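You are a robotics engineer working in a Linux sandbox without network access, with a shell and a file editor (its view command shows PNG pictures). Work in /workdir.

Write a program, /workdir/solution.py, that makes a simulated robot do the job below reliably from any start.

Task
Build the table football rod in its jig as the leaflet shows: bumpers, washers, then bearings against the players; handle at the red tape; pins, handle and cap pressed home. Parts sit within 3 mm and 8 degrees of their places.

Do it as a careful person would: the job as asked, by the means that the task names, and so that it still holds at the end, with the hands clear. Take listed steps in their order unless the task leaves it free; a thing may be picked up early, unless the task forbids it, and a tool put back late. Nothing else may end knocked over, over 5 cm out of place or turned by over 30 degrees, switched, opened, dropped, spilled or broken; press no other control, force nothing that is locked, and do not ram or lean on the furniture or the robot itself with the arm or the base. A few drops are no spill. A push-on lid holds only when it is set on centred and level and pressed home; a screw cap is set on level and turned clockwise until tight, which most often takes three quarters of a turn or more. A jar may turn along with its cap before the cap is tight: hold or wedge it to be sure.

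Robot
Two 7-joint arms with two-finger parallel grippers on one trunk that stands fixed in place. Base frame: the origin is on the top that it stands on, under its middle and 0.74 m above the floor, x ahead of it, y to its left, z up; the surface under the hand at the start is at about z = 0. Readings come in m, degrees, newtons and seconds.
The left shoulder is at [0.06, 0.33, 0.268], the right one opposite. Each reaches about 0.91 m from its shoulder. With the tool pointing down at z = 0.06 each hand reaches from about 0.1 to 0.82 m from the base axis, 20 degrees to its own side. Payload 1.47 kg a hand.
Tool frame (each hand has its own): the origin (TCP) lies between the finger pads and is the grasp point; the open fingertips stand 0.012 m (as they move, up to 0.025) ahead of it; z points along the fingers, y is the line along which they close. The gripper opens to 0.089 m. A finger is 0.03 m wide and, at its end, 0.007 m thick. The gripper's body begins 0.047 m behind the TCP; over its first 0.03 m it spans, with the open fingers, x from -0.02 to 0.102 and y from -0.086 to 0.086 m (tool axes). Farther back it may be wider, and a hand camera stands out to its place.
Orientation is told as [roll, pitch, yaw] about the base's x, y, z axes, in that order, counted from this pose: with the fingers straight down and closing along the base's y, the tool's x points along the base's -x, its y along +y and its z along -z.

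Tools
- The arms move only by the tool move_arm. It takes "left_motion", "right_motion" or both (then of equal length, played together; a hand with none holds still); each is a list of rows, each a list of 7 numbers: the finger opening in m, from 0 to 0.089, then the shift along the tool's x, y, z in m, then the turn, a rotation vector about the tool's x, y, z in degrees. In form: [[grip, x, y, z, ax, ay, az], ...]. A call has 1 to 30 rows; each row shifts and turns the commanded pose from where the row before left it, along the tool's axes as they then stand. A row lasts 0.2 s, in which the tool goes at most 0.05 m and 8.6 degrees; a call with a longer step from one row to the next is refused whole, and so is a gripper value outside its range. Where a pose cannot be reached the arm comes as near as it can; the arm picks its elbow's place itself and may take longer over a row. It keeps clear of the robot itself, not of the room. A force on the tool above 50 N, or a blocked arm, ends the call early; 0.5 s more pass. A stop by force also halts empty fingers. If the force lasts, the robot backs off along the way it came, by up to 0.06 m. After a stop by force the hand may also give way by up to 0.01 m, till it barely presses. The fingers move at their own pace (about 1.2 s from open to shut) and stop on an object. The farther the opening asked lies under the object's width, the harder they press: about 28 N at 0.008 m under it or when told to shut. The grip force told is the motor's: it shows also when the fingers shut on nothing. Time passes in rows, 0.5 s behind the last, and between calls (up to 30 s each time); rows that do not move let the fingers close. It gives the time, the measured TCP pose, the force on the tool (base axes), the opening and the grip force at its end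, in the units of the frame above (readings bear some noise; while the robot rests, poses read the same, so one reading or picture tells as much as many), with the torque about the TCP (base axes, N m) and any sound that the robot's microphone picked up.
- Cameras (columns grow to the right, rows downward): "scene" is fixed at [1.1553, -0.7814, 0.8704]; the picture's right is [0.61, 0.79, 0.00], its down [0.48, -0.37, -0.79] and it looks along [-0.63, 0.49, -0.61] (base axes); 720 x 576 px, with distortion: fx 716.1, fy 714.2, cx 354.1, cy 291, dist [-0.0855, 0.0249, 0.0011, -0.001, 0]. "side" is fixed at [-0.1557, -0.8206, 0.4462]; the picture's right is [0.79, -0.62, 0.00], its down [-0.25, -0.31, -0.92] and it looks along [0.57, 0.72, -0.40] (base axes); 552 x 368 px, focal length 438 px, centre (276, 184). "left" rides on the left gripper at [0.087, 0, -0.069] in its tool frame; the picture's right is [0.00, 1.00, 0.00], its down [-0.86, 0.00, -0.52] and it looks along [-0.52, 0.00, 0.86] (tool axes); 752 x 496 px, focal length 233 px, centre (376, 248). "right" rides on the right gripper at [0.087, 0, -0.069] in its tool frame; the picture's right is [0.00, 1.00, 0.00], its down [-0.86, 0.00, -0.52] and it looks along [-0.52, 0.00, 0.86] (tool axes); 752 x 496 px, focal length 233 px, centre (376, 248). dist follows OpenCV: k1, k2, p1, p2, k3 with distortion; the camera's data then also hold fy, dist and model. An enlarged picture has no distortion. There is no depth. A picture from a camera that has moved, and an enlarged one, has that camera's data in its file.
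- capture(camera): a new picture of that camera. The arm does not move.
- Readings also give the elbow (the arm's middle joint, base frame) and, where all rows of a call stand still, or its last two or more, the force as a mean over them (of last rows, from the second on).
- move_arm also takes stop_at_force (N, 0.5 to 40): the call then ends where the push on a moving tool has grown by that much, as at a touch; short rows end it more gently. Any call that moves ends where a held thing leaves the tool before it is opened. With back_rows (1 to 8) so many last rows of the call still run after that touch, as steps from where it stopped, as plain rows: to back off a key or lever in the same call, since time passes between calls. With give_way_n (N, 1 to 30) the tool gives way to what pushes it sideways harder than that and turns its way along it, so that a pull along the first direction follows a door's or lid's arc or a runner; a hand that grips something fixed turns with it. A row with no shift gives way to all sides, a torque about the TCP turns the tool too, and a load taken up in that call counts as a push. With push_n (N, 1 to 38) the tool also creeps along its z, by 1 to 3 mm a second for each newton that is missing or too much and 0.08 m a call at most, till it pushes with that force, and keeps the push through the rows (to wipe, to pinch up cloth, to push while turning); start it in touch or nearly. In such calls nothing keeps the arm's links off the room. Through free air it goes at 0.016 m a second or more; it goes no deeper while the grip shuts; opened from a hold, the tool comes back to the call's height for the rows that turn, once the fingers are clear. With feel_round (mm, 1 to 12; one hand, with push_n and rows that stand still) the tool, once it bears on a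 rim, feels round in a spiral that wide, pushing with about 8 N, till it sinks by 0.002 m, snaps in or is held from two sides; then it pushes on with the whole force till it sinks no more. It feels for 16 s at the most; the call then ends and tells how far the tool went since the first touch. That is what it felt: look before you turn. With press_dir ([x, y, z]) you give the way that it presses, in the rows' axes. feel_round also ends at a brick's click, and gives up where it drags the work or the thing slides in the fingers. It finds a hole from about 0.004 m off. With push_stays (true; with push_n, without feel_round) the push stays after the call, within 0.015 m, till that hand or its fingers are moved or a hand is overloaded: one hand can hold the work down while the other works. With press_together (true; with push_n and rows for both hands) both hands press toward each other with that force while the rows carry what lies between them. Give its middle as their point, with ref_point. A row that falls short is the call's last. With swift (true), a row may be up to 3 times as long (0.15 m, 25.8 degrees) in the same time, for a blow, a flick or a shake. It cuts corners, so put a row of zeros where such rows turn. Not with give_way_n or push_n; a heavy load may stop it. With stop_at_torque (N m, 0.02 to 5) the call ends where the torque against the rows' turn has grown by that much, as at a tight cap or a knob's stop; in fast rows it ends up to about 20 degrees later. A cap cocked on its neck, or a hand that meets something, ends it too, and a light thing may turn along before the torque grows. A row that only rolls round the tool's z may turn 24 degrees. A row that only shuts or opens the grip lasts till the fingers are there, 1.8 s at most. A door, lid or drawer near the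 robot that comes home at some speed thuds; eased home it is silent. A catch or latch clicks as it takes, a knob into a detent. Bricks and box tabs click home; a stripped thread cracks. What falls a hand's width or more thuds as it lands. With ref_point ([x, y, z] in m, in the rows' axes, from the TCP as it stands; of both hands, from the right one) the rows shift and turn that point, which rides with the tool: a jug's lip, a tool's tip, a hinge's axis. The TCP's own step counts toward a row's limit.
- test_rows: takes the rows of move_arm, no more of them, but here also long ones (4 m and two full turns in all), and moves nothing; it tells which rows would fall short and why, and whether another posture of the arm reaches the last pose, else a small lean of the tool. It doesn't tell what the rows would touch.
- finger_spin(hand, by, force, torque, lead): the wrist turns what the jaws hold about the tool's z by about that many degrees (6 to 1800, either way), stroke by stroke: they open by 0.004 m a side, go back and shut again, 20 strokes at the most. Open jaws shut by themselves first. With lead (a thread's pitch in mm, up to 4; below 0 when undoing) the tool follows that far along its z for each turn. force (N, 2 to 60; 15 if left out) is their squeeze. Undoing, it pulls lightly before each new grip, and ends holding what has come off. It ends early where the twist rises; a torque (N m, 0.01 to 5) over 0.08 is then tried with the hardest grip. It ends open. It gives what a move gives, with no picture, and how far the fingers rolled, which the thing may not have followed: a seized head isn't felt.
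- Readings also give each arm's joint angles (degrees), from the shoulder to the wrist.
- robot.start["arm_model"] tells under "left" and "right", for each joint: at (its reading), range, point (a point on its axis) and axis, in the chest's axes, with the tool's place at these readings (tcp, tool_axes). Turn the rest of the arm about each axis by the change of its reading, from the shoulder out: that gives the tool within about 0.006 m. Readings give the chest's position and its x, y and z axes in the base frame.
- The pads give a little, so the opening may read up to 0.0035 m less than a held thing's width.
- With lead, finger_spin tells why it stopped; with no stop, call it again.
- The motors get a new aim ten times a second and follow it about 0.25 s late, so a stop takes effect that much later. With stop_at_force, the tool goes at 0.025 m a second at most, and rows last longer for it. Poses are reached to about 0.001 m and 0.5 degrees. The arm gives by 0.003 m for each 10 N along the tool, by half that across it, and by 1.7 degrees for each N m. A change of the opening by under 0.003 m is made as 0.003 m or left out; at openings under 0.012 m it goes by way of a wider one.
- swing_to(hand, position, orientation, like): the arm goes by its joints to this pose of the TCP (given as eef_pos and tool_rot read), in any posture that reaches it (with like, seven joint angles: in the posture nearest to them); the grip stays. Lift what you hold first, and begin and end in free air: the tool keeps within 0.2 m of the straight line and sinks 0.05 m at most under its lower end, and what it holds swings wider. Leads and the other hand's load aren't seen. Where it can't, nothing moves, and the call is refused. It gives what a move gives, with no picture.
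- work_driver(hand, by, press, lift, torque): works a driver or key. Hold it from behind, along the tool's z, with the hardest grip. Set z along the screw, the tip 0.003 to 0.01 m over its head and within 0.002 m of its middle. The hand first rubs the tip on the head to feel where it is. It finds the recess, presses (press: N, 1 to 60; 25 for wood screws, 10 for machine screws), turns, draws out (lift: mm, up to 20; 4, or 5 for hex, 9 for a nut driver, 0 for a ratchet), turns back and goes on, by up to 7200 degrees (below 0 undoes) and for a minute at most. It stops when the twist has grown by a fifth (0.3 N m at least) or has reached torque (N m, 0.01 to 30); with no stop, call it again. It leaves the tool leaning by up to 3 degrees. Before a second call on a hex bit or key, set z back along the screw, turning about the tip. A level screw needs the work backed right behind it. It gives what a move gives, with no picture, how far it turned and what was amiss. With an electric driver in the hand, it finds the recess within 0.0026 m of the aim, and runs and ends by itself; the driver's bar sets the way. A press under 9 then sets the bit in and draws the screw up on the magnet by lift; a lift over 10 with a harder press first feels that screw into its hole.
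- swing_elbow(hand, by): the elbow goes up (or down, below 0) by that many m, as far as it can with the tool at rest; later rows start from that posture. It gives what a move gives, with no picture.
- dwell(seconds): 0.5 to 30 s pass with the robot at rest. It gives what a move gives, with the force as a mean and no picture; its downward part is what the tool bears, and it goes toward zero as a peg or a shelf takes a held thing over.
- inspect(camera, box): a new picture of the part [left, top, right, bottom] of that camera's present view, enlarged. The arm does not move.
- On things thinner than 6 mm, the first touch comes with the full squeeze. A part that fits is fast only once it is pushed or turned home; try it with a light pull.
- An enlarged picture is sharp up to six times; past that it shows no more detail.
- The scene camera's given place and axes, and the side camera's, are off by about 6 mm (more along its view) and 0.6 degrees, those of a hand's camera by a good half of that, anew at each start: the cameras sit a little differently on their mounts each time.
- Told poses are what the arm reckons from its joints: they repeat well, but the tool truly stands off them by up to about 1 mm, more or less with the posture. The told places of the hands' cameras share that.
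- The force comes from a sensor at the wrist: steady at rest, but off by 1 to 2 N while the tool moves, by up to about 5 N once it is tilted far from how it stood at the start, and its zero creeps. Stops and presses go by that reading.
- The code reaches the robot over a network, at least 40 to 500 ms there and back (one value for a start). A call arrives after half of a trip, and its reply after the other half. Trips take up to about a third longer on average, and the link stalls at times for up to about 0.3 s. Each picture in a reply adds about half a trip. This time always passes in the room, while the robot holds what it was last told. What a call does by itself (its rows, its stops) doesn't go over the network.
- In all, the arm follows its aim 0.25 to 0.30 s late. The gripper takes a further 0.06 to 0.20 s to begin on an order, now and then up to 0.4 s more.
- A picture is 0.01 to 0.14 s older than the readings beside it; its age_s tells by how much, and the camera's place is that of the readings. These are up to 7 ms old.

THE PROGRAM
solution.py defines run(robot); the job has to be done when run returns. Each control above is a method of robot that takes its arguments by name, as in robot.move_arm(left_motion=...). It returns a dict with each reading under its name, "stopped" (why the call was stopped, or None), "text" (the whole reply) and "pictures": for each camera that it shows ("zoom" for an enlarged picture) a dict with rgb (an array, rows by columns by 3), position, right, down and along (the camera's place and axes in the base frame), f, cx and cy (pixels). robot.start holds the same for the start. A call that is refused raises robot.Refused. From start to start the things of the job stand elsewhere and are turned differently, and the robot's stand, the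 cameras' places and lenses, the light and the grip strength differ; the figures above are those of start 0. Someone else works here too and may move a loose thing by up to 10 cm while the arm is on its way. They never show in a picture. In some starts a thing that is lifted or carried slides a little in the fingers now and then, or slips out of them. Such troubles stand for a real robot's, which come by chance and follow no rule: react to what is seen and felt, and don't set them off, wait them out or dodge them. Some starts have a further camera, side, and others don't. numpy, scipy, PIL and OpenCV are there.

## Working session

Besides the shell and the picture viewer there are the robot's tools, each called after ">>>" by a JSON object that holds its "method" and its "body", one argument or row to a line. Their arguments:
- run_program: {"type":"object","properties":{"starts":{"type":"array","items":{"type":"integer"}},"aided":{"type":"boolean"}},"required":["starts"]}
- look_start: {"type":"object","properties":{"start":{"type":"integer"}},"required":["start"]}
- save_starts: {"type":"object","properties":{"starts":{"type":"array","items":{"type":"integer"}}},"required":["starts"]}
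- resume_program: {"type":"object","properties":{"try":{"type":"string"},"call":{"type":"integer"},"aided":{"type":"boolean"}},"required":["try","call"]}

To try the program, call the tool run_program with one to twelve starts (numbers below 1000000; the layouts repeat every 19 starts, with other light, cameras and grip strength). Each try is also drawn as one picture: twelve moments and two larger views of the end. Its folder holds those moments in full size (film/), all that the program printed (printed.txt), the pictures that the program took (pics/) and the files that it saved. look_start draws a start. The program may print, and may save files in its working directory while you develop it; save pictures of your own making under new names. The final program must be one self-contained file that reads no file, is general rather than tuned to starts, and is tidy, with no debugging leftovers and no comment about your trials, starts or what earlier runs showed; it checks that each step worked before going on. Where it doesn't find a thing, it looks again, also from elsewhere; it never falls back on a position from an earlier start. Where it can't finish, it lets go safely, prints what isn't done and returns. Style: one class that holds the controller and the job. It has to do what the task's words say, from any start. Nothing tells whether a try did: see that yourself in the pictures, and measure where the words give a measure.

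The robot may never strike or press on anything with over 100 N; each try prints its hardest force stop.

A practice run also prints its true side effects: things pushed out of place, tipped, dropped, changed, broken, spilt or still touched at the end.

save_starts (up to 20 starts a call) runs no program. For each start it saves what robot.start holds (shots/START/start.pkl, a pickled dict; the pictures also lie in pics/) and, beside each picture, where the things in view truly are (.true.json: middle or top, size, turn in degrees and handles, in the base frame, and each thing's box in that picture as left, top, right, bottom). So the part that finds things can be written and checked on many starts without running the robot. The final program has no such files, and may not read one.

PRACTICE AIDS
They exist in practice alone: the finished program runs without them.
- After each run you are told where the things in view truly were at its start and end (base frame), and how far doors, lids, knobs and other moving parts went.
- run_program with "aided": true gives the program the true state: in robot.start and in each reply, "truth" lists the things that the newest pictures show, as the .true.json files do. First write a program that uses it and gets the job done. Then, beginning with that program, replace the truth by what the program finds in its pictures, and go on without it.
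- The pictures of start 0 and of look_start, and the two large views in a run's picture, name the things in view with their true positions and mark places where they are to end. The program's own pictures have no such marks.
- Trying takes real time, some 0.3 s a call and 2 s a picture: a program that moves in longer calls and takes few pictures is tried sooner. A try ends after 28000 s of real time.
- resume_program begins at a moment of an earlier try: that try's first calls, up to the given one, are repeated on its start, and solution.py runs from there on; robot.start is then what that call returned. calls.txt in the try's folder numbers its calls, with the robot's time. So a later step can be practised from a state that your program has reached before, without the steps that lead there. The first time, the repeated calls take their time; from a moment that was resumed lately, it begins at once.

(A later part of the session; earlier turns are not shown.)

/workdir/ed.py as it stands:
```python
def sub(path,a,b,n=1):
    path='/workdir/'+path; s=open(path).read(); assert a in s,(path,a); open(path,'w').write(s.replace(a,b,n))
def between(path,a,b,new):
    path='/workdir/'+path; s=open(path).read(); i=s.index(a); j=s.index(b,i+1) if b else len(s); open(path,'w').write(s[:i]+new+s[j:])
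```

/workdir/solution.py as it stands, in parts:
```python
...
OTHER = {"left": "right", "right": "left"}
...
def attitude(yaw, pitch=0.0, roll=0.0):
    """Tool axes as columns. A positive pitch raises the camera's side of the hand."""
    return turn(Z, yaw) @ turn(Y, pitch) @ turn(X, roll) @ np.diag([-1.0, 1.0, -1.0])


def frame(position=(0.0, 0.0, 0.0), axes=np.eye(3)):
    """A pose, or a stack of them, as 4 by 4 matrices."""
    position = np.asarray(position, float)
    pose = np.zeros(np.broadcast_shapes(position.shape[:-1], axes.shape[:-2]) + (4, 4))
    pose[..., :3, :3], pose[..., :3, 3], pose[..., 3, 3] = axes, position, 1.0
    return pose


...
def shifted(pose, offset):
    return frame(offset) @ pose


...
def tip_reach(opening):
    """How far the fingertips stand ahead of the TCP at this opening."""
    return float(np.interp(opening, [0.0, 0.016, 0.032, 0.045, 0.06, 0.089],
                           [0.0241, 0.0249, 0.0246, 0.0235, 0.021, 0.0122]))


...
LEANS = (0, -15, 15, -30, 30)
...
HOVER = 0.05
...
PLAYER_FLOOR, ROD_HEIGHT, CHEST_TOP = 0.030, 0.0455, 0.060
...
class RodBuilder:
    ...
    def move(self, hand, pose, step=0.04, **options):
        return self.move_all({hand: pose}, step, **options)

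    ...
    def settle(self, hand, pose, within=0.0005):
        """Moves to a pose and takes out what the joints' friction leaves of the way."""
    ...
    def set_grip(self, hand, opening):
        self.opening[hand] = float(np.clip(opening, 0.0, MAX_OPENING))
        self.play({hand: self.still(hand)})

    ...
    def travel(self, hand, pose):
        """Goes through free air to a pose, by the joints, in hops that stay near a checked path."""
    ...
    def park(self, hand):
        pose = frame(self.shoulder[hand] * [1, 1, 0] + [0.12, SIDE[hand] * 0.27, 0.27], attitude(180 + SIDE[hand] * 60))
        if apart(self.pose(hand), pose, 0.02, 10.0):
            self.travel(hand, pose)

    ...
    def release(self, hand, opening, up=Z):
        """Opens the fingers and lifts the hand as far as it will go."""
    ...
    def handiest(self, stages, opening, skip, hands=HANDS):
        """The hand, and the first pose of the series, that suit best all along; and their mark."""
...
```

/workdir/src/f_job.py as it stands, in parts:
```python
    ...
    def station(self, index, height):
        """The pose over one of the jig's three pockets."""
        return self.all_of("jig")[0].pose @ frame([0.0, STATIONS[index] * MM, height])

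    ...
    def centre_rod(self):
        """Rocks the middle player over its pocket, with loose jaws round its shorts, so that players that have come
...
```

```bash
cd /workdir; cat src/f_job.py
```

```text
    # ------------------------------------------------------------------ players, rod and chests

    def station(self, index, height):
        """The pose over one of the jig's three pockets."""
        return self.all_of("jig")[0].pose @ frame([0.0, STATIONS[index] * MM, height])

    def fitted_at(self, kind, index):
        return min((thing for thing in self.all_of(kind) if thing.fitted),
                   key=lambda thing: np.linalg.norm(spot(thing.pose) - spot(self.station(index, ROD_HEIGHT))))

    def sits(self, hand, thing, goal):
        """Whether a thing that the hand has just let go of is seen to sit at its goal."""
        thing.pose = goal
        if not self.confirm(hand, thing, (2, 2, 0.5, 1.5, 1.5, 2), 0.0045):
            return False
        thing.fitted = not apart(thing.pose, goal, 0.0028, 6.0)
        return thing.fitted

    def fit_player(self, index):
        goal = self.station(index, PLAYER_FLOOR)
        hand, player, _ = self.fetch(self.loose("player"), goal[None])
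        self.carry(hand, shifted(goal, Z * HOVER))
        for aside, ahead in PECKS[:5]:
            self.bring(hand, goal @ frame(np.array([-ahead, aside, 9.0]) * MM))
            if 0.0025 < self.feel_down(hand, goal) < 0.007:
                self.play({hand: self.still(hand, 2)}, push_n=6.0, feel_round=3.0, press_dir=(-self.aim[hand][2, :3]).tolist())
            if spot(self.held_pose(hand))[2] < PLAYER_FLOOR + 0.0018:
                self.release(hand, 0.052)
                return self.sits(hand, player, goal)
            self.shift(hand, Z * 0.006)
            if self.look_in_hand(hand) is None:
                break
        self.shift(hand, Z * HOVER)
        self.put_aside(hand)
        return False

    def groove_line(self, rod):
        """The rod's pose in the players' grooves, with its holes up and over theirs."""
        points = np.array([spot(self.fitted_at("player", index).pose) for index in range(3)])
        along = (points[2] - points[0]) * np.sign((points[2] - points[0]) @ axis(rod.pose, 0))
        return frame([*points.mean(0)[:2], ROD_HEIGHT], turn(Z, heading(along)))

    def make_room(self):
        """Moves loose parts aside that the players or the rod would shut in."""
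        movers = [(player, self.station(index, PLAYER_FLOOR)) for index, player in enumerate(self.all_of("player")) if not player.fitted]
        movers += [(self.all_of("rod")[0], self.station(1, ROD_HEIGHT) @ frame(axes=turn(Z, 90.0)))]
        for thing in self.all_of("chest") + self.all_of("pin"):
            if abs(placed(inverse(self.station(1, 0.0)), spot(thing.pose))[0]) < 0.16:
                marks = []
                for state in (movers, [(mover, mover.pose) for mover, _ in movers]):
                    for mover, pose in state:
                        mover.pose = pose
                    marks.append(self.marks(thing, self.grasps(thing), [thing.pose], 0.005).max(initial=0.0))
                later, now = marks
                if later < min(0.4, 0.8 * now) or max(later, now) < TIGHT:
                    self.fetch([thing], *self.goals(thing.kind, 1), aside=True)
        return True

    def clear_ends(self):
        """Pushes the dish a little aside if its ball stands where the parts have to pass onto the rod."""
        line = inverse(self.groove_line(self.all_of("rod")[0]))

        def intrusion(point):
            along, aside, _ = placed(line, point)
            return min(0.05 - abs(aside), ROD_END + (0.064 if along > 0 else 0.135) - abs(along))

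        for dish in self.all_of("dish"):
            if intrusion(spot(dish.pose)) > -0.008:
                for view in self.overlook(spot(dish.pose), 0.19, 0.13):
                    self.measure(view, dish, (4, 4, 0, 0, 0, 8), (0.0, -12.0, 12.0))
            if intrusion(spot(dish.pose)) > 0.0:
                pushes = [turn(Z, yaw) @ axis(dish.pose, 0) * way for yaw in range(0, 360, 90)
                          for way in np.arange(0.008, 0.037, 0.004)]
                pushes.sort(key=lambda push: 5 * max(intrusion(spot(dish.pose) + push), -0.002) + np.linalg.norm(push))
                for push in pushes:
                    if intrusion(spot(dish.pose) + push) < intrusion(spot(dish.pose)) and self.can_slide(dish, push):
                        plan = self.plan_shove(dish, push)
                        if plan.mark > 0:
                            self.shove(dish, plan)
                            break
        return True

    def rod_ways(self, hand, rod, goal, pitches, rolls):
        """Ways for a hand to hold the rod that suit its place and its goal, each with its mark."""
        end, ways = SIDE[hand] * np.sign(axis(rod.pose, 0)[1]), []
        for along, side, pitch, roll in product(np.arange(0.06, 0.39, 0.015), (0.0, 180.0), pitches, rolls):
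            axes = attitude(side, pitch, roll)
            pose = frame(X * end * along - axes[:, 2] * (tip_reach(0.015) - 0.007), axes)
            room = along - 0.06 * (axes[0, 0] * end < 0) - max(0.25 * axes[0, 2] * end, 0.0)
            demerit = (abs(roll) + abs(pitch)) / 150 + abs(room - 0.24)
            ways.append(SimpleNamespace(pose=pose, width=0.015, room=room, demerit=demerit))
        marks = self.marks(rod, ways, [rod.pose, goal], 0.014)[HANDS.index(hand)].min(0)
        return [(mark, way) for mark, way in zip(marks, ways) if mark > 0]

    def rod_grasps(self, rod, goal):
        """A grasp for each hand, with room between the two. The hands lean far only where they must."""
        pairs = []
        for leans in (((0,), (0, -20, 20)), ((0,), (0, -20, 20, -35, 35)), ((0, -20, 20), (0, -20, 20, -35, 35, -50, 50))):
            pairs += [(min(left[0], right[0]) + 0.1 * (left[0] + right[0]), left[1].pose, right[1].pose)
                      for left, right in product(*(self.rod_ways(hand, rod, goal, *leans) for hand in HANDS))
                      if left[1].room + right[1].room > 0.2]
            if any(pair[0] > FAIR for pair in pairs):
                break
        if not pairs:
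            raise Trouble("the rod is out of reach")
        return dict(zip(HANDS, max(pairs, key=lambda pair: pair[0])[1:]))

    def measure_rod(self, rod, points):
        """Corrects the rod's place along its axis and its roll by its tape and holes."""
        views = []
        for point in points:
            for view in self.overlook(point, 0.17, 0.13, yaws=(90.0, 270.0), slants=(15.0, 0.0, 30.0)):
                views.append(view)
                for player in self.all_of("player"):
                    if np.linalg.norm(spot(player.pose) - point) < 0.03:
                        self.measure(view, player, (1.5, 1.5, 0.2, 0.5, 0.5, 1.5), reach=0.003)
        if rod.fitted:
            line = self.groove_line(rod)
            rod.pose = shifted(line, axis(line, 0) * ((spot(rod.pose) - spot(line)) @ axis(line, 0)))
        results = []
        for roll, slide in product((0.0, -20.0, 20.0), (0.0, -0.004, 0.004)):
            pose = rod.pose @ frame(X * slide, turn(X, roll))
            scenery = self.pieces([rod]) + [(pose, part) for part in DRAWINGS["rod"] if part.solid]
            spread = (3, 0.2, 0.2, 10, 0, 0.05) if rod.fitted else (3, 0.7, 0.2, 10, 0, 0.1)
            results.append(fit(views, "markings", pose, spread, scenery, level_axes(pose)))
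        pose, mark = max(results, key=lambda result: result[1])
        if mark > FAIR:
            rod.pose = pose
        return mark > FAIR

    def lay_rod(self):
        rod = self.all_of("rod")[0]
        if not rod.fitted and not self.measure_rod(rod, placed(rod.pose, [X * -0.355, X * -0.17, X * 0.17])):
            self.find_again(rod)
            return False
        goal = self.groove_line(rod)
        grasps = self.rod_grasps(rod, goal)
        for hand in HANDS:
            self.park(hand)
        self.grip_both(0.029)
        for hand in HANDS:
            self.travel(hand, shifted(rod.pose @ grasps[hand], Z * HOVER))
        for hand in HANDS:
            self.settle(hand, shifted(rod.pose @ grasps[hand], Z * 0.02))
            self.shift(hand, -Z * 0.02, step=0.005, stop_at_force=6.0)
            self.settle(hand, rod.pose @ grasps[hand])
        self.grip_both(0.007)
        self.held = {hand: (rod, grasps[hand]) for hand in HANDS}
        height = ROD_HEIGHT + (0.008 if rod.fitted else 0.034)
        self.shift_both(Z * (height - spot(rod.pose)[2]), step=0.01)
        self.move_all({hand: shifted(goal, Z * (height - ROD_HEIGHT)) @ grasps[hand] for hand in HANDS}, step=0.015)
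        self.shift_both(Z * (ROD_HEIGHT + 0.008 - height), step=0.01, rest=2)
        for _ in range(3):
            self.shift_both(np.mean([spot(goal) - spot(self.held_pose(hand)) for hand in HANDS], 0) * [0.6, 0.6, 0.0])
        self.shift_both(-Z * 0.010, step=0.001, rest=1, stop_at_force=3.0)
        self.held = {hand: None for hand in HANDS}
        self.grip_both(0.029)
        self.shift_both(Z * HOVER)
        rod.pose, rod.fitted = goal, True
        if not self.measure_rod(rod, [spot(self.station(index, ROD_HEIGHT)) for index in (2, 1, 0)]):
            return False
        goal = self.groove_line(rod)
        return not apart(rod.pose, goal, 0.0008, 5.0)

    def hole(self, index):
        """The place of the rod's hole at a station, on its axis."""
        rod = self.all_of("rod")[0]
        if not rod.fitted:
            return spot(self.station(index, ROD_HEIGHT))
        holes = placed(rod.pose, np.outer(STATIONS, X) * MM)
        return holes[np.linalg.norm(holes - spot(self.station(index, ROD_HEIGHT)), axis=1).argmin()]

    def goals(self, kind, index):
        """The poses in which a chest or a pin is held at a station, and the things that it may touch there."""
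        if kind == "chest":
            goal = frame([*self.hole(index)[:2], ROD_HEIGHT], self.station(index, 0.0)[:3, :3])
            return goal[None], self.all_of("rod") + self.all_of("player")
        upright = turn(Z, np.arange(0.0, 360.0, 15.0)) @ turn(Y, 90.0)
        return frame([*self.hole(index)[:2], CHEST_TOP + 0.028], upright), ()

    def fit_chest(self, index):
        """The chest comes down on the player's neck, clear of the shorts, and from there slides in between."""
        hand, chest, goal = self.fetch(self.loose("chest"), *self.goals("chest", index))
        self.carry(hand, shifted(goal, Z * HOVER))
        for toward_head in (0.0015, 0.003, 0.0008):
            self.bring(hand, goal @ frame([toward_head, 0.0, 0.014]))
            above = self.feel_down(hand, goal)
            for toward_feet in (0.0002, 0.001, 0.002):
                if 0.0025 < above < 0.0078:
                    off = spot(goal @ frame(-X * toward_feet)) - spot(self.held_pose(hand))
                    self.shift(hand, off * [1, 1, 0] + Z * 0.0005, rest=1)
                    above = self.feel_down(hand, goal, 4.0)
            if above <= 0.0025:
                self.ease_off(hand)
                self.release(hand, 0.04)
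                return self.sits(hand, chest, goal)
            self.shift(hand, Z * 0.006)
        self.shift(hand, Z * HOVER)
        self.put_aside(hand)
        return False

    # ------------------------------------------------------------------ pins

    def set_pin(self, index):
        """Takes a pin and starts it in the holes of a chest and the rod. Returns it, or None if it did not go in."""
        chest = self.fitted_at("chest", index)
        hand, pin, goal = self.fetch(self.loose("pin"), *self.goals("pin", index))
        self.carry(hand, self.held_pose(hand))
        height = CHEST_TOP + DRAWINGS["pin"][1].high[0]
        ahead = unit(axis(goal @ self.held[hand][1], 2) * [1, 1, 0])
        along = axis(self.all_of("rod")[0].pose, 0)

        def depth():
            return height - spot(self.held_pose(hand))[2]

        for forward, sideways in PECKS[:5]:
            over = frame([*spot(chest.pose)[:2], height + 0.04], goal[:3, :3])
            view = self.carry(hand, over, spot(chest.pose) + Z * 0.014)
            self.measure(view, chest, (1.5, 3, 0.3, 0.5, 0.5, 1.0), reach=0.012)
            touching = frame([*placed(chest.pose, Z * 0.014)[:2], height], goal[:3, :3])
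            self.bring(hand, shifted(touching, Z * 0.006 + (ahead * forward + np.cross(Z, ahead) * sideways) * MM))
            self.feel_down(hand, shifted(touching, -Z * 0.012))
            for slide in (0.0, 0.0012, -0.0012, 0.0024, -0.0024):
                if 0.004 < depth() < 0.008:
                    self.shift(hand, Z * 0.002)
                    self.shift(hand, along * (slide + (self.hole(index) - spot(self.held_pose(hand))) @ along), step=0.003)
                    self.feel_down(hand, shifted(touching, -Z * 0.012))
            if depth() >= 0.008:
                self.shift(hand, -Z * (0.018 - depth()), step=0.001, stop_at_force=10.0)
                self.release(hand, 0.024)
                pin.pose = frame(spot(pin.pose), goal[:3, :3])
                return pin
            self.shift(hand, Z * (depth() + 0.02), step=0.005)
        self.put_aside(hand)
        return None

    def press_pin(self, pin, force):
        """Presses on a pin's head with the shut fingers. Returns the hand, and how proud the pin stays."""
        home = frame([*spot(pin.pose)[:2], CHEST_TOP + 0.004], pin.pose[:3, :3])
        tools = frame(spot(home) + Z * (0.004 + tip_reach(0.0)), np.array([attitude(yaw) for yaw in range(0, 360, 45)]))
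        hand, tool, _ = self.handiest([tools, shifted(tools, Z * HOVER)], 0.0, [pin])
        self.park(OTHER[hand])
        self.set_grip(hand, 0.0)
        self.travel(hand, shifted(tool, Z * HOVER))
        self.settle(hand, shifted(tool, Z * (spot(pin.pose)[2] - spot(home)[2] + 0.012)))
        self.move(hand, shifted(tool, Z * 0.003), step=0.002, rest=2, stop_at_force=4.0)
        proud = self.press({hand: tool}, {hand: -Z}, force)[hand]
        pin.pose = shifted(home, Z * proud)
        self.shift(hand, Z * (HOVER - 0.01))
        return hand, proud

    def fit_pin(self, index):
        """Starts a pin, unless one stands in this chest already, and presses it home."""
        standing = [pin for pin in self.all_of("pin") if np.linalg.norm((spot(pin.pose) - self.hole(index))[:2]) < 0.01
                    and axis(pin.pose, 0)[2] < -0.9]
        pin = standing[0] if standing else self.set_pin(index)
        if pin is None:
            return False
        snaps = self.snaps
        hand, proud = self.press_pin(pin, PRESS)
        self.set_grip(hand, 0.04)
        if proud < -0.003:
            self.find_again(pin)
            return False
        pin.fitted = self.confirm(hand, pin, (2, 2, 0.3, 0, 0, 0), 0.006) and (self.snaps > snaps or proud < 0.0015)
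        return pin.fitted

    # ------------------------------------------------------------------ parts that go over the rod's ends

    def on_rod(self, end, distance):
        """The pose on the rod's axis at a distance toward an end, with x inward and z up."""
        rod = self.all_of("rod")[0].pose
        return frame(placed(rod, X * end * distance), turn(Z, heading(-end * axis(rod, 0))))

    def along_rod(self, end, pose):
        return end * placed(inverse(self.all_of("rod")[0].pose), spot(pose))[0]

    def thread(self, kind, end):
        """Takes a part and sets it onto an end of the rod. Returns the part, or None if it did not go on."""
        rod, half = self.all_of("rod")[0], half_length(kind)
        rolls = frame(axes=turn(X, np.append(np.arange(0.0, 360.0, 30.0), [-15.0, 15.0])))
        if kind not in ONE_WAY:
            rolls = np.concatenate([rolls, rolls @ END_FOR_END])
        before = rod.pose
        hand, thing, goal = self.fetch(self.loose(kind), self.on_rod(end, ROD_END + half + 0.004) @ rolls)
        view = self.carry(hand, shifted(goal, Z * HOVER), placed(rod.pose, X * end * (ROD_END - 0.03)))
        self.measure_end(view, rod)
        goal = rod.pose @ inverse(before) @ goal
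        inward = axis(self.on_rod(end, 0.0), 0)
        self.bring(hand, shifted(goal, Z * 0.025 - inward * 0.004))

        def depth():
            return ROD_END + half - self.along_rod(end, self.held_pose(hand))

        for up, aside in PECKS:
            self.bring(hand, shifted(goal, (np.cross(Z, inward) * aside + Z * up) * MM))
            self.shift(hand, inward * 0.016, step=0.001, stop_at_force=6.0)
            if depth() > 0.007:
                break
            self.shift(hand, -inward * (depth() + 0.004), step=0.004)
        entered = depth() > 0.007
        if not entered or self.look_in_hand(hand) is None:
            self.shift(hand, -inward * (depth() + 0.008), step=0.004)
            self.shift(hand, Z * HOVER)
            self.put_aside(hand)
            if not entered and kind in ONE_WAY:
                thing.pose = thing.pose @ END_FOR_END
            return None
        self.shift(hand, inward * (THREAD[kind] - depth()), step=0.003, stop_at_force=6.0)
        self.release(hand, self.width(hand) + 0.012)
        thing.pose, thing.fitted = self.on_rod(end, self.along_rod(end, thing.pose)), True
        return thing if self.confirm(hand, thing, ON_ROD) else None

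    def measure_end(self, view, rod):
        """Corrects the rod's pose, within the play of the pockets, by the bright band on one of its ends."""
        pose, mark = fit([view], "gleam", rod.pose, (0, 0.5, 0, 0, 0, 0.25), self.in_the_way(rod), level_axes(rod.pose), 0.004)
        if mark > FAIR:
            rod.pose = pose

    def push_home(self, things, ends, force):
        """Pushes the parts at the rod's two ends onto their seats with the fingers' edges, both at once so that
        the rod stays put. Returns whether they got there. Fingers that go too far have passed over a part, which
        must then stand out to where they came down."""
        opening, depth = (0.0, 0.014) if force == PRESS else (0.021, 0.009)
        forks = np.array([frame(axes=turn(X, roll)) @ frame(Z * (tip_reach(opening) - depth), attitude(yaw))
                          for roll in (0.0, -10.0, 10.0, -18.0, 18.0) for yaw in (0.0, 180.0)])
        starts, goals, ways = {}, {}, {}
        for hand, thing in things.items():
            reach = half_length(thing.kind) + FINGER_EDGE
            first = self.along_rod(ends[hand], thing.pose) + reach + (0.022 if thing.kind == "handle" else 0.008)
            last = SEATS[thing.kind] + reach
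            stages = [self.on_rod(ends[hand], distance) @ forks for distance in np.linspace(first, last + 0.008, 5)]
            starts[hand] = self.handiest(stages, opening, [thing] + self.all_of("rod"), [hand])[1]
            ways[hand] = axis(self.on_rod(ends[hand], 0.0), 0)
            goals[hand] = shifted(starts[hand], ways[hand] * (first - last))
        self.grip_both(opening)
        for hand in sorted(HANDS, key=lambda hand: SIDE[hand] * spot(self.pose(hand))[1]):
            back = -axis(starts[hand], 2)
            self.travel(hand, shifted(starts[hand], back * HOVER))
            self.settle(hand, shifted(starts[hand], back * 0.03))
            self.move(hand, starts[hand], step=0.005, stop_at_force=4.0)
            self.settle(hand, starts[hand])
        self.move_all({hand: shifted(goals[hand], -ways[hand] * 0.004) for hand in HANDS}, step=0.01, rest=2, stop_at_force=5.0)
        short = self.press(goals, ways, force, 2)
        self.move_all({hand: shifted(self.aim[hand], -axis(goals[hand], 2) * HOVER) for hand in HANDS})
        self.grip_both(0.05)
        passed = sum(short.values()) < -0.008
        for hand, thing in things.items():
            out = (spot(goals[hand]) - spot(starts[hand])) @ ways[hand] if passed else max(short[hand], 0.0)
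            thing.pose = self.on_rod(ends[hand], SEATS[thing.kind] + out)
        if passed:
            self.centre_rod()
            return False
        return all([self.confirm(hand, thing, ON_ROD) for hand, thing in things.items()]) and sum(short.values()) < 0.0025

    def centre_rod(self):
        """Rocks the middle player over its pocket, with loose jaws round its shorts, so that players that have come
        to ride on the pockets' rims drop back in."""
        axes = np.array([attitude(yaw, pitch) for yaw in (0.0, 180.0) for pitch in LEANS[:3]])
        tools = self.station(1, PLAYER_FLOOR) @ frame([-0.039, 0.0, 0.012], axes) @ frame(-Z * tip_reach(0.026))
        hand, tool, _ = self.handiest([tools, shifted(tools, Z * HOVER)], 0.04, [])
        self.park(OTHER[hand])
        self.set_grip(hand, 0.04)
        self.travel(hand, shifted(tool, Z * HOVER))
        if self.move(hand, tool, step=0.005, stop_at_force=4.0):
            self.settle(hand, tool)
            self.set_grip(hand, 0.027)
            for aside in (0.0015, -0.0015, 0.0):
                self.move(hand, tool @ frame(Y * aside), step=0.0005, rest=2)
        self.release(hand, 0.04)

    def threaded(self, kind, end):
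        return next((thing for thing in self.all_of(kind) if thing.fitted and self.along_rod(end, thing.pose) > 0), None)

    def fit_pair(self, at_tape, opposite):
        """Sets a part onto each end of the rod, unless it is on already, and pushes both home."""
        things, ends = {}, {}
        for kind, end in ((at_tape, -1), (opposite, 1)):
            hand = HANDS[int(end * axis(self.all_of("rod")[0].pose, 0)[1] < 0)]
            things[hand], ends[hand] = self.threaded(kind, end) or self.thread(kind, end), end
            if things[hand] is None:
                return False
        return self.push_home(things, ends, PRESS if at_tape == "handle" else 4.0)

    def last_look(self):
        """Whether the rod lies down in the jig and the bearings have stayed against the players. If not, the rod is
        centred, or they and the ends are pushed home again."""
        gap = 0.0
        for end in (-1, 1):
            bearing = self.threaded("bearing", end)
            views = self.overlook(spot(bearing.pose), 0.17, 0.085)
            pose, mark = max((fit(views, "bearing", shifted(bearing.pose, Z * lift), (3, 1.5, 5, 0, 0.5, 0.5),
                                  self.in_the_way(bearing), level_axes(bearing.pose)) for lift in (0.0, 0.008)),
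                             key=lambda result: result[1])
            if mark > KIT["bearing"].sure and spot(pose)[2] > ROD_HEIGHT + 0.004:
                self.centre_rod()
                return False
            seen = any(self.measure(view, bearing, ON_ROD) for view in views)
            if not (seen or self.confirm(None, bearing, ON_ROD) or bearing.fitted):
                raise Trouble("a bearing has come off the rod")
            gap += self.along_rod(end, bearing.pose) - SEATS["bearing"]
        if gap > 0.003:
            self.fit_pair("bearing", "bearing")
            self.fit_pair("handle", "cap")
        return gap <= 0.003

    # ------------------------------------------------------------------ the job

    def steps(self):
        """The leaflet's steps: what each is called, its method and the method's arguments."""
        steps = [("room for the players", self.make_room)]
        steps += [(f"player {index + 1}", self.fit_player, index) for index in range(3)]
        steps += [("room at the ends", self.clear_ends), ("room for the rod", self.make_room), ("rod", self.lay_rod)]
        steps += [(f"chest {index + 1}", self.fit_chest, index) for index in range(3)]
        steps += [(f"pin {index + 1}", self.fit_pin, index) for index in range(3)]
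        steps += [(kind + "s", self.fit_pair, kind, kind) for kind in ("bumper", "washer", "bearing")]
        return steps + [("handle and cap", self.fit_pair, "handle", "cap"), ("last look", self.last_look)]

    def insist(self, name, step, *arguments):
        """Does a step, and does it again where its check fails, an arm is blocked or its part gets lost."""
        lost = None
        for _ in range(8):
            try:
                if lost or all(self.held.values()):
                    self.let_go()
                if lost:
                    self.find_again(lost)
                lost = None
                for hand in filter(self.held.get, HANDS):
                    self.put_aside(hand)
                if step(*arguments):
                    return
            except Blocked:
                continue
            except Lost as loss:
                lost = loss.args[0]
        raise Trouble(f"{name} did not pass its check")

    def let_go(self):
        """Sets down what the hands hold and lifts them clear."""
        for hand in filter(self.held.get, HANDS):
            with suppress(Blocked, Lost):
                self.shift(hand, -Z * spot(self.pose(hand))[2], step=0.005, stop_at_force=3.0)
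        for hand in HANDS:
            if self.held[hand] or spot(self.pose(hand))[2] < 0.12:
                self.release(hand, min(MAX_OPENING, self.width(hand) + 0.014))

    def build(self):
        steps = self.steps()
        try:
            self.take_stock()
            while steps:
                self.insist(*steps[0])
                steps.pop(0)
            if self.snaps < PUSH_FITS:
                print(f"All parts are on their seats and pressed, but {self.snaps} of {PUSH_FITS} push fits were heard to snap.")
        except (Trouble, Lost, Blocked, self.robot.Refused) as trouble:
            print(f"Stopped: {trouble}. Not done: " + ", ".join(step[0] for step in steps))
            self.let_go()
        for hand in HANDS:
            with suppress(Blocked, Lost):
                self.park(hand)
```

```bash
cd /workdir; cat dev_t.py; python - <<'E'
from ed import *
sub('src/f_job.py','''        """Rocks the middle player over its pocket, with loose jaws round its shorts, so that players that have come
        to ride on the pockets' rims drop back in."""
        axes = np.array([attitude(yaw, pitch) for yaw in (0.0, 180.0) for pitch in LEANS[:3]])
        tools = self.station(1, PLAYER_FLOOR) @ frame([-0.039, 0.0, 0.012], axes) @ frame(-Z * tip_reach(0.026))
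        hand, tool, _ = self.handiest([tools, shifted(tools, Z * HOVER)], 0.04, [])
        self.park(OTHER[hand])
        self.set_grip(hand, 0.04)
        self.travel(hand, shifted(tool, Z * HOVER))
        if self.move(hand, tool, step=0.005, stop_at_force=4.0):
            self.settle(hand, tool)
            self.set_grip(hand, 0.027)
            for aside in (0.0015, -0.0015, 0.0):
                self.move(hand, tool @ frame(Y * aside), step=0.0005, rest=2)
        self.release(hand, 0.04)
''','''        """Rocks each player over its pocket, with loose jaws round its shorts, so that those that have come to ride
        on the pockets' rims drop back in."""
        axes = np.array([attitude(yaw, pitch) for yaw in (0.0, 180.0) for pitch in LEANS[:3]])
        for index in (1, 0, 2):
            tools = self.station(index, PLAYER_FLOOR) @ frame([-0.039, 0.0, 0.012], axes) @ frame(-Z * tip_reach(0.026))
            hand, tool, _ = self.handiest([tools, shifted(tools, Z * HOVER)], 0.04, [])
            self.park(OTHER[hand])
            self.set_grip(hand, 0.04)
            self.travel(hand, shifted(tool, Z * HOVER))
            if self.move(hand, tool, step=0.005, stop_at_force=4.0):
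                self.settle(hand, tool)
                self.set_grip(hand, 0.027)
                for aside in (0.0015, -0.0015, 0.0):
                    self.move(hand, tool @ frame(Y * aside), step=0.0005, rest=2)
            self.release(hand, 0.04)
''')
sub('src/f_job.py','ROD_HEIGHT + 0.004:\n                self.centre_rod()','ROD_HEIGHT + 0.0025:\n                self.centre_rod()')
E
grep -n "0.0025:" src/f_job.py; cat build.sh; head -c 1500 solution.py; tail -30 solution.py
```

```text
def run(robot):
    start=pickle.load(open('/workdir/shots/342/start.pkl','rb'))
    old=pickle.load(open('/workdir/runs/085_start323/ck_handle_and_cap.pkl','rb'))[1]
    b=Dev(Proxy(robot,start)); REC.b=b; b.until=None; b.things=old['things']; b.table=old['table']; b.snaps=3
    b.state=robot.start; b.aim={h:b.pose(h) for h in HANDS}; b.opening={h:0.0 for h in HANDS}
    rod=b.all_of('rod')[0]
    for k,e,d in (('handle',-1,.470),('cap',1,.4365)):
        t=b.all_of(k)[0]; t.pose=b.on_rod(e,d); t.fitted=True
    ways={'left':-Y,'right':Y}
    b.move_all({h:shifted(b.pose(h),-ways[h]*.003) for h in HANDS},step=.0005)
    b.move_all({h:shifted(b.aim[h],-ways[h]*.007) for h in HANDS},step=.004)
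    b.shift_both(Z*HOVER); b.grip_both(.05)
    N=('player','bearing','cap')
    tru(b,*N)
    REC.quiet=1; b.calibrate([v for h in HANDS for v in b.screw_views(h)]); REC.quiet=0
    b.insist('last look',b.last_look); tru(b,*N)
    b.insist('handle and cap',b.fit_pair,'handle','cap'); tru(b,*N)
    b.insist('last look',b.last_look)
    for h in HANDS: b.park(h)
194:            if above <= 0.0025:
397:            if mark > KIT["bearing"].sure and spot(pose)[2] > ROD_HEIGHT + 0.0025:
#!/bin/bash
# build.sh [dev files...]  -> solution.py
cd /workdir; cat src/[a-y]_*.py "$@" > solution.py; python3 -m py_compile solution.py
"""Builds the table football rod in its jig with two arms and their hand cameras."""

from contextlib import suppress
from functools import lru_cache
from itertools import product
from types import SimpleNamespace

import cv2
import numpy as np
from scipy.optimize import least_squares
from scipy.spatial import ConvexHull
from scipy.spatial.transform import Rotation

HANDS = ("left", "right")
SIDE = {"left": 1.0, "right": -1.0}
OTHER = {"left": "right", "right": "left"}
X, Y, Z = np.eye(3)
MM = 0.001
MAX_OPENING = 0.089


def unit(vector):
    return np.asarray(vector, float) / np.linalg.norm(vector)


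def turn(axis, degrees):
    return Rotation.from_rotvec(np.multiply.outer(degrees, unit(axis)), degrees=True).as_matrix()


def heading(vector):
    return np.degrees(np.arctan2(vector[..., 1], vector[..., 0]))


def wrap(degrees, period=360.0):
    return (degrees + period / 2) % period - period / 2


def attitude(yaw, pitch=0.0, roll=0.0):
    """Tool axes as columns. A positive pitch raises the camera's side of the hand."""
    return turn(Z, yaw) @ turn(Y, pitch) @ turn(X, roll) @ np.diag([-1.0, 1.0, -1.0])


def frame(position=(0.0, 0.0, 0.0), axes=np.eye(3)):
    """A pose, or a stack of them, as 4 by 4 matrices."""
    position = np.asarray(position, float)
    pose = np.zeros(np.broadcast_shapes(position.shape[:-1], axes.shape[:-2]) + (4, 4))
    pose[..., :3, :3], pose[..., :3, 3], pose[..., 3, 3] = axes, position, 1.0
    return pose


def spot(pose):
    return pose[    b.robot.log('TRUTH',*[(x['name'],x['centre'],x.get('yaw'),x.get('tilt')) for x in t if isinstance(x,dict) and any(n in x.get('name','') for n in names)])
def auto(robot,*cands):
    def gap(c):
        d=pickle.load(open(glob.glob(f'/workdir/runs/{c[0]}*/ck_{c[1]}.pkl')[0],'rb'))[1]['state']
        return sum(np.linalg.norm(np.subtract(d[h+'_eef_pos'],robot.start[h+'_eef_pos'])) for h in HANDS)+abs(d['time']-robot.start['time'])/1e3
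    return min(cands,key=gap)
_route=Dev.route
def _r(s,hand,goal):
    try: return _route(s,hand,goal)
    except Blocked: s.robot.log('  NOROUTE',hand,goal.round()); raise
Dev.route=_r
def run(robot):
    start=pickle.load(open('/workdir/shots/342/start.pkl','rb'))
    old=pickle.load(open('/workdir/runs/085_start323/ck_handle_and_cap.pkl','rb'))[1]
    b=Dev(Proxy(robot,start)); REC.b=b; b.until=None; b.things=old['things']; b.table=old['table']; b.snaps=3
    b.state=robot.start; b.aim={h:b.pose(h) for h in HANDS}; b.opening={h:0.0 for h in HANDS}
    rod=b.all_of('rod')[0]
    for k,e,d in (('handle',-1,.470),('cap',1,.4365)):
        t=b.all_of(k)[0]; t.pose=b.on_rod(e,d); t.fitted=True
    ways={'left':-Y,'right':Y}
    b.move_all({h:shifted(b.pose(h),-ways[h]*.003) for h in HANDS},step=.0005)
    b.move_all({h:shifted(b.aim[h],-ways[h]*.007) for h in HANDS},step=.004)
    b.shift_both(Z*HOVER); b.grip_both(.05)
    N=('player','bearing','cap')
    tru(b,*N)
    REC.quiet=1; b.calibrate([v for h in HANDS for v in b.screw_views(h)]); REC.quiet=0
    b.insist('last look',b.last_look); tru(b,*N)
    b.insist('handle and cap',b.fit_pair,'handle','cap'); tru(b,*N)
    b.insist('last look',b.last_look)
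    for h in HANDS: b.park(h)
```

```bash
cd /workdir; ./build.sh dev.py dev_a.py dev_t.py
```

```text
(no output)
```

>>> {"method": "resume_program", "body": {
  "try": "088_start342",
  "call": 1376,
  "aided": true
}}

```text
start 342: the program ran to its end; ended at 2413 s after 398 calls; force stops 0; side effects: none; picture: runs/092_start342/film.png
truly, at the start (base frame, m): football player middle [0.297, 0.191, 0.013], turned -80.0 degrees; player chest middle [0.409, -0.06, 0.007], turned 160.0 degrees; football player middle [0.39, 0.269, 0.013], turned -92.0 degrees; player chest middle [0.125, 0.084, 0.007], turned 155.0 degrees; football player middle [0.366, 0.362, 0.013], turned -84.0 degrees; player chest middle [0.454, -0.184, 0.007], turned 79.0 degrees; player rod middle [0.188, -0.07, 0.022], turned 90.0 degrees; rod bumper middle [0.405, -0.27, 0.019], turned 90.0 degrees; rod bumper middle [0.473, -0.27, 0.019], turned 90.0 degrees; rod washer middle [0.405, -0.318, 0.021], turned 90.0 degrees; rod washer middle [0.473, -0.318, 0.021], turned 90.0 degrees; rod bearing middle [0.405, -0.366, 0.025], turned -126.0 degrees; rod bearing middle [0.473, -0.366, 0.025], turned -126.0 degrees; end cap middle [0.473, -0.439, 0.017], turned -90.0 degrees; push pin middle [0.572, -0.318, 0.004], turned 173.0 degrees; push pin middle [0.611, -0.364, 0.004], turned 61.0 degrees
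truly, at the end (base frame, m): football player middle [0.295, 0.099, 0.043], turned -90.0 degrees; player chest middle [0.31, -0.07, 0.053], turned 90.0 degrees; football player middle [0.296, -0.241, 0.043], turned -90.0 degrees; player chest middle [0.309, 0.099, 0.053], turned 90.0 degrees; football player middle [0.296, -0.071, 0.043], turned -90.0 degrees; player chest middle [0.311, -0.241, 0.053], turned 90.0 degrees; player rod middle [0.31, -0.071, 0.045], turned 0.0 degrees; rod bumper middle [0.31, -0.273, 0.045], turned 0.0 degrees; rod bumper middle [0.309, 0.13, 0.045], turned 0.0 degrees; rod washer middle [0.31, -0.287, 0.045], turned 0.0 degrees; rod washer middle [0.309, 0.144, 0.045], turned 0.0 degrees; rod bearing middle [0.309, 0.16, 0.045], turned -180.0 degrees; rod bearing middle [0.31, -0.303, 0.045], turned 0.0 degrees; end cap middle [0.308, 0.364, 0.045], turned 0.0 degrees; push pin middle [0.309, 0.099, 0.052], turned -49.0 degrees; push pin middle [0.31, -0.241, 0.052], turned -72.0 degrees
last look again
last look again
last look again
last look again
```

```bash
cd /workdir; ls runs/092_start342 | head -20; cat lg.sh; grep -v "^ *$" runs/092_start342/log.txt | cut -c1-260 | grep -n -i -E "TRUTH|last look|fit|bearing|snap|again" | head -70
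```

```text
calls.txt
ck_handle_and_cap.pkl
ck_last_look.pkl
film
film.png
fits.pkl
log.txt
pics
printed.txt
solution.py
v001.pkl
v002.pkl
v003.pkl
v004.pkl
v005.pkl
v006.pkl
v007.pkl
v008.pkl
v009.pkl
v010.pkl
#!/bin/bash
# lg.sh PATTERN [n] [run prefix]: grep a run's log (newest by default); FROM=pattern starts there
d=$(ls -d /workdir/runs/${3}* | tail -1); awk -v p="${FROM:-.}" '$0~p{f=1} f' $d/log.txt | grep -v '<settle' | grep -E "$1" | sed -e 's/play<//; s/move<//; s/shift<//; s/stops so far.*//; s/stopped in row \([0-9]*\) ([a-z]* hand): the force on the tool changed.*/r\1/; s/{.stop_at_force.: \([0-9.]*\)}/<\1N>/; s/<logged//; s/<insist//g; s/, /,/g; s/-0\.0\([],]\)/0\1/g; s/\([[,]\)0\.0\([],]\)/\10\2/g' | cut -c1-${W:-170} | ${CUT:-tail} -${2:-30}
5:TRUTH ('football player', [0.296, 0.098, 0.049], -90.0, 5) ('player chest', [0.31, -0.072, 0.058], 91.0, 0) ('football player', [0.297, -0.241, 0.043], -90.0, 1) ('player chest', [0.309, 0.098, 0.062], 90.0, 5) ('football player', [0.296, -0.072, 0.048], -90.0
11:10 inspect left enlarge<enlarge<snap<screw_views
15:13 inspect left enlarge<enlarge<snap<screw_views
19:16 inspect left enlarge<enlarge<snap<screw_views
23:19 inspect left enlarge<enlarge<snap<screw_views
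27:22 inspect left enlarge<enlarge<snap<screw_views
31:25 inspect left enlarge<enlarge<snap<screw_views
41:34 inspect right enlarge<enlarge<snap<screw_views
45:37 inspect right enlarge<enlarge<snap<screw_views
49:40 inspect right enlarge<enlarge<snap<screw_views
53:43 inspect right enlarge<enlarge<snap<screw_views
57:46 inspect right enlarge<enlarge<snap<screw_views
61:49 inspect right enlarge<enlarge<snap<screw_views
67:53 inspect right enlarge<enlarge<snap<overlook<last_look
69:   fit bearing v[13] m0.80 [310.8, -303.0, 45.1] h90.0 d [-3.1, 1.2, -0.4] [-0.0, 0.0, -0.0]
70:   fit bearing v[13] m0.80 [310.8, -303.0, 45.8] h90.0 d [-3.1, 1.2, -7.7] [0.0, 0.0, -0.0]
71:   fit bearing v[13] m0.27 [311.1, -299.3, 45.4] h90.0 d [0.6, 0.8, 0.0] [0.0, 0.0, -0.0]
72:   fit bearing v[13] m0.76 [311.1, -303.0, 45.4] h90.0 d [-0.1, 0.9, -0.0] [-0.0, 0.0, -0.0]
76:57 inspect right enlarge<enlarge<snap<overlook<last_look
78:   fit bearing v[14] m0.76 [308.5, 159.4, 55.9] h-90.0 d [2.1, 0.3, 10.3] [-0.0, 0.2, -0.0]
79:   fit bearing v[14] m0.79 [308.6, 159.4, 56.6] h-90.0 d [2.1, 0.4, 3.0] [0.0, 0.2, -0.0]
139:STEP last look False snaps 3
143:120 inspect left enlarge<enlarge<snap<overlook<last_look
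145:   fit bearing v[15] m0.78 [309.6, -300.9, 44.8] h90.1 d [2.1, 1.4, -0.6] [0.0, 0.0, 0.0]
146:   fit bearing v[15] m0.80 [309.6, -300.9, 45.5] h90.1 d [2.1, 1.4, -7.9] [0.0, 0.0, 0.0]
147:   fit bearing v[15] m0.73 [310.0, -300.9, 45.3] h90.1 d [2.1, 1.1, -0.1] [0.0, 0.0, 0.0]
148:   fit bearing v[15] m0.73 [310.0, -300.9, 45.3] h90.1 d [0.6, 1.1, -0.1] [0.0, 0.0, 0.0]
152:124 inspect left enlarge<enlarge<snap<overlook<last_look
154:   fit bearing v[16] m0.75 [308.0, 161.9, 47.4] h-90.0 d [-0.4, -0.3, 1.7] [0.0, 0.1, -0.1]
155:   fit bearing v[16] m0.77 [308.1, 161.9, 48.1] h-90.0 d [-0.4, -0.1, -5.6] [0.0, 0.0, -0.1]
211:STEP last look False snaps 3
215:183 inspect left enlarge<enlarge<snap<overlook<last_look
217:   fit bearing v[17] m0.80 [309.5, -300.9, 45.0] h90.2 d [-0.1, 0.4, -0.3] [-0.0, -0.0, 0.1]
218:   fit bearing v[17] m0.82 [309.6, -300.9, 45.7] h90.1 d [-0.0, 0.4, -7.7] [-0.0, -0.0, 0.1]
219:   fit bearing v[17] m0.79 [309.7, -300.9, 45.3] h90.1 d [-0.1, 0.2, -0.0] [0.0, 0.0, 0.1]
220:   fit bearing v[17] m0.79 [309.7, -300.9, 45.3] h90.1 d [-0.1, 0.2, -0.0] [0.0, 0.0, 0.1]
224:187 inspect left enlarge<enlarge<snap<overlook<last_look
226:   fit bearing v[18] m0.75 [308.2, 162.3, 47.6] h-90.0 d [-0.8, -0.0, 1.9] [0.0, 0.1, -0.1]
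227:   fit bearing v[18] m0.77 [308.3, 162.3, 48.3] h-90.0 d [-0.8, 0.1, -5.4] [0.0, 0.1, -0.1]
288:STEP last look False snaps 3
292:251 inspect left enlarge<enlarge<snap<overlook<last_look
294:   fit bearing v[19] m0.81 [309.4, -301.3, 45.1] h90.2 d [-0.4, 0.3, -0.2] [-0.0, -0.0, 0.1]
295:   fit bearing v[19] m0.83 [309.5, -301.3, 45.7] h90.2 d [-0.4, 0.2, -7.6] [0.0, -0.0, 0.1]
296:   fit bearing v[19] m0.81 [309.6, -301.3, 45.3] h90.2 d [-0.4, 0.2, -0.0] [-0.0, -0.1, 0.1]
297:   fit bearing v[19] m0.81 [309.6, -301.3, 45.3] h90.2 d [-0.4, 0.2, -0.0] [-0.0, -0.1, 0.1]
301:255 inspect left enlarge<enlarge<snap<overlook<last_look
303:   fit bearing v[20] m0.74 [308.1, 161.9, 47.6] h-90.0 d [-0.4, -0.1, 2.0] [0.0, 0.0, -0.1]
304:   fit bearing v[20] m0.77 [308.2, 162.0, 48.3] h-90.0 d [-0.4, -0.0, -5.3] [0.0, 0.0, -0.1]
369:STEP last look False snaps 3
373:323 inspect left enlarge<enlarge<snap<overlook<last_look
375:   fit bearing v[21] m0.80 [309.8, -300.8, 45.1] h90.2 d [0.5, -0.2, -0.2] [-0.0, -0.0, 0.0]
376:   fit bearing v[21] m0.83 [309.8, -300.8, 45.7] h90.2 d [0.5, -0.3, -7.6] [-0.0, 0.0, 0.0]
377:   fit bearing v[21] m0.79 [309.7, -300.8, 45.3] h90.2 d [0.5, -0.1, -0.0] [0.0, -0.0, 0.1]
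378:   fit bearing v[21] m0.79 [309.7, -300.8, 45.3] h90.2 d [0.5, -0.1, -0.0] [0.0, -0.0, 0.1]
382:327 inspect left enlarge<enlarge<snap<overlook<last_look
384:   fit bearing v[22] m0.75 [308.0, 162.6, 45.0] h-90.0 d [-1.1, -0.2, -0.7] [0.0, -0.0, -0.1]
385:   fit bearing v[22] m0.78 [308.1, 162.6, 45.8] h-90.0 d [-1.1, -0.1, -7.9] [0.0, -0.0, -0.1]
386:   fit bearing v[22] m0.78 [308.1, 162.6, 45.6] h-90.0 d [-1.1, -0.1, -0.0] [0.0, -0.0, -0.1]
387:   fit bearing v[22] m0.78 [308.1, 162.6, 45.6] h-90.0 d [0.4, -0.1, -0.0] [0.0, -0.0, -0.1]
388:STEP last look True snaps 3
389:TRUTH ('football player', [0.295, 0.1, 0.043], -90.0, 0) ('player chest', [0.31, -0.069, 0.053], 90.0, 0) ('football player', [0.296, -0.239, 0.043], -90.0, 0) ('player chest', [0.309, 0.1, 0.053], 90.0, 0) ('football player', [0.296, -0.07, 0.043], -90.0, 0) 
391:328 2329s play<grip_both<push_home<fit_pair<logged  L p[344.2, 222.2, 130.3] r[0.1, 12.1, 60.0] F[1.2, -0.7, 0.8] w0.0/21 R p[180.0, -599.3, 270.1] r[0.1, 0.1, 120.2] F[-1.0, -1.1, -1.5] w0.0/23   
392:329 2330s swing<travel<push_home<fit_pair<logged  L p[319.1, 400.2, 105.0] r[9.7, 0.2, 90.1] F[1.0, -0.6, 0.8] w0.0/21 q[-14, -21, 0, 158, -3, 52, -102]  
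393:330 2331s play<travel<push_home<fit_pair<logged  L p[319.5, 399.9, 105.1] r[9.8, 0.0, 90.0] F[1.0, -0.6, 1.0] w0.0/22   
396:333 2335s play<move_all<move<push_home<fit_pair {'stop_at_force': 4.0} L p[311.3, 400.1, 56.5] r[9.8, 0.0, 90.0] F[0.8, -0.5, 1.1] w0.0/21   
404:341 2343s swing<travel<push_home<fit_pair<logged  R p[310.7, -631.4, 105.6] r[0.0, 0.0, 90.0] F[-1.5, -0.9, -1.5] w0.0/23 q[-52, -3, 2, 143, 0, 40, 40]  
405:342 2344s play<travel<push_home<fit_pair<logged  R p[310.6, -631.1, 105.5] r[-0.1, 0.0, 90.0] F[-1.1, -0.8, -1.4] w0.0/23   
413:350 2353s play<move_all<move<push_home<fit_pair {'stop_at_force': 4.0} R p[310.8, -631.2, 55.6] r[-0.1, 0.0, 90.0] F[-1.3, -0.8, -1.5] w0.0/23   
419:356 2361s play<move_all<push_home<fit_pair<logged {'stop_at_force': 5.0} L p[311.5, 394.5, 56.1] r[9.8, 0.0, 90.0] F[0.7, -0.6, 1.0] w0.0/22 R p[310.5, -567.6, 55.3] r[-0.1, 0.0, 90.0] F[-1.4, -0.8, -1.5] w0.0/23   
420:357 2362s play<move_all<press<push_home<fit_pair  L p[311.0, 393.2, 56.1] r[9.8, 0.0, 90.0] F[0.7, -0.6, 1.0] w0.0/21 R p[311.0, -567.0, 56.7] r[-0.1, 0.1, 90.0] F[-1.2, -1.5, -1.5] w0.0/21   
```

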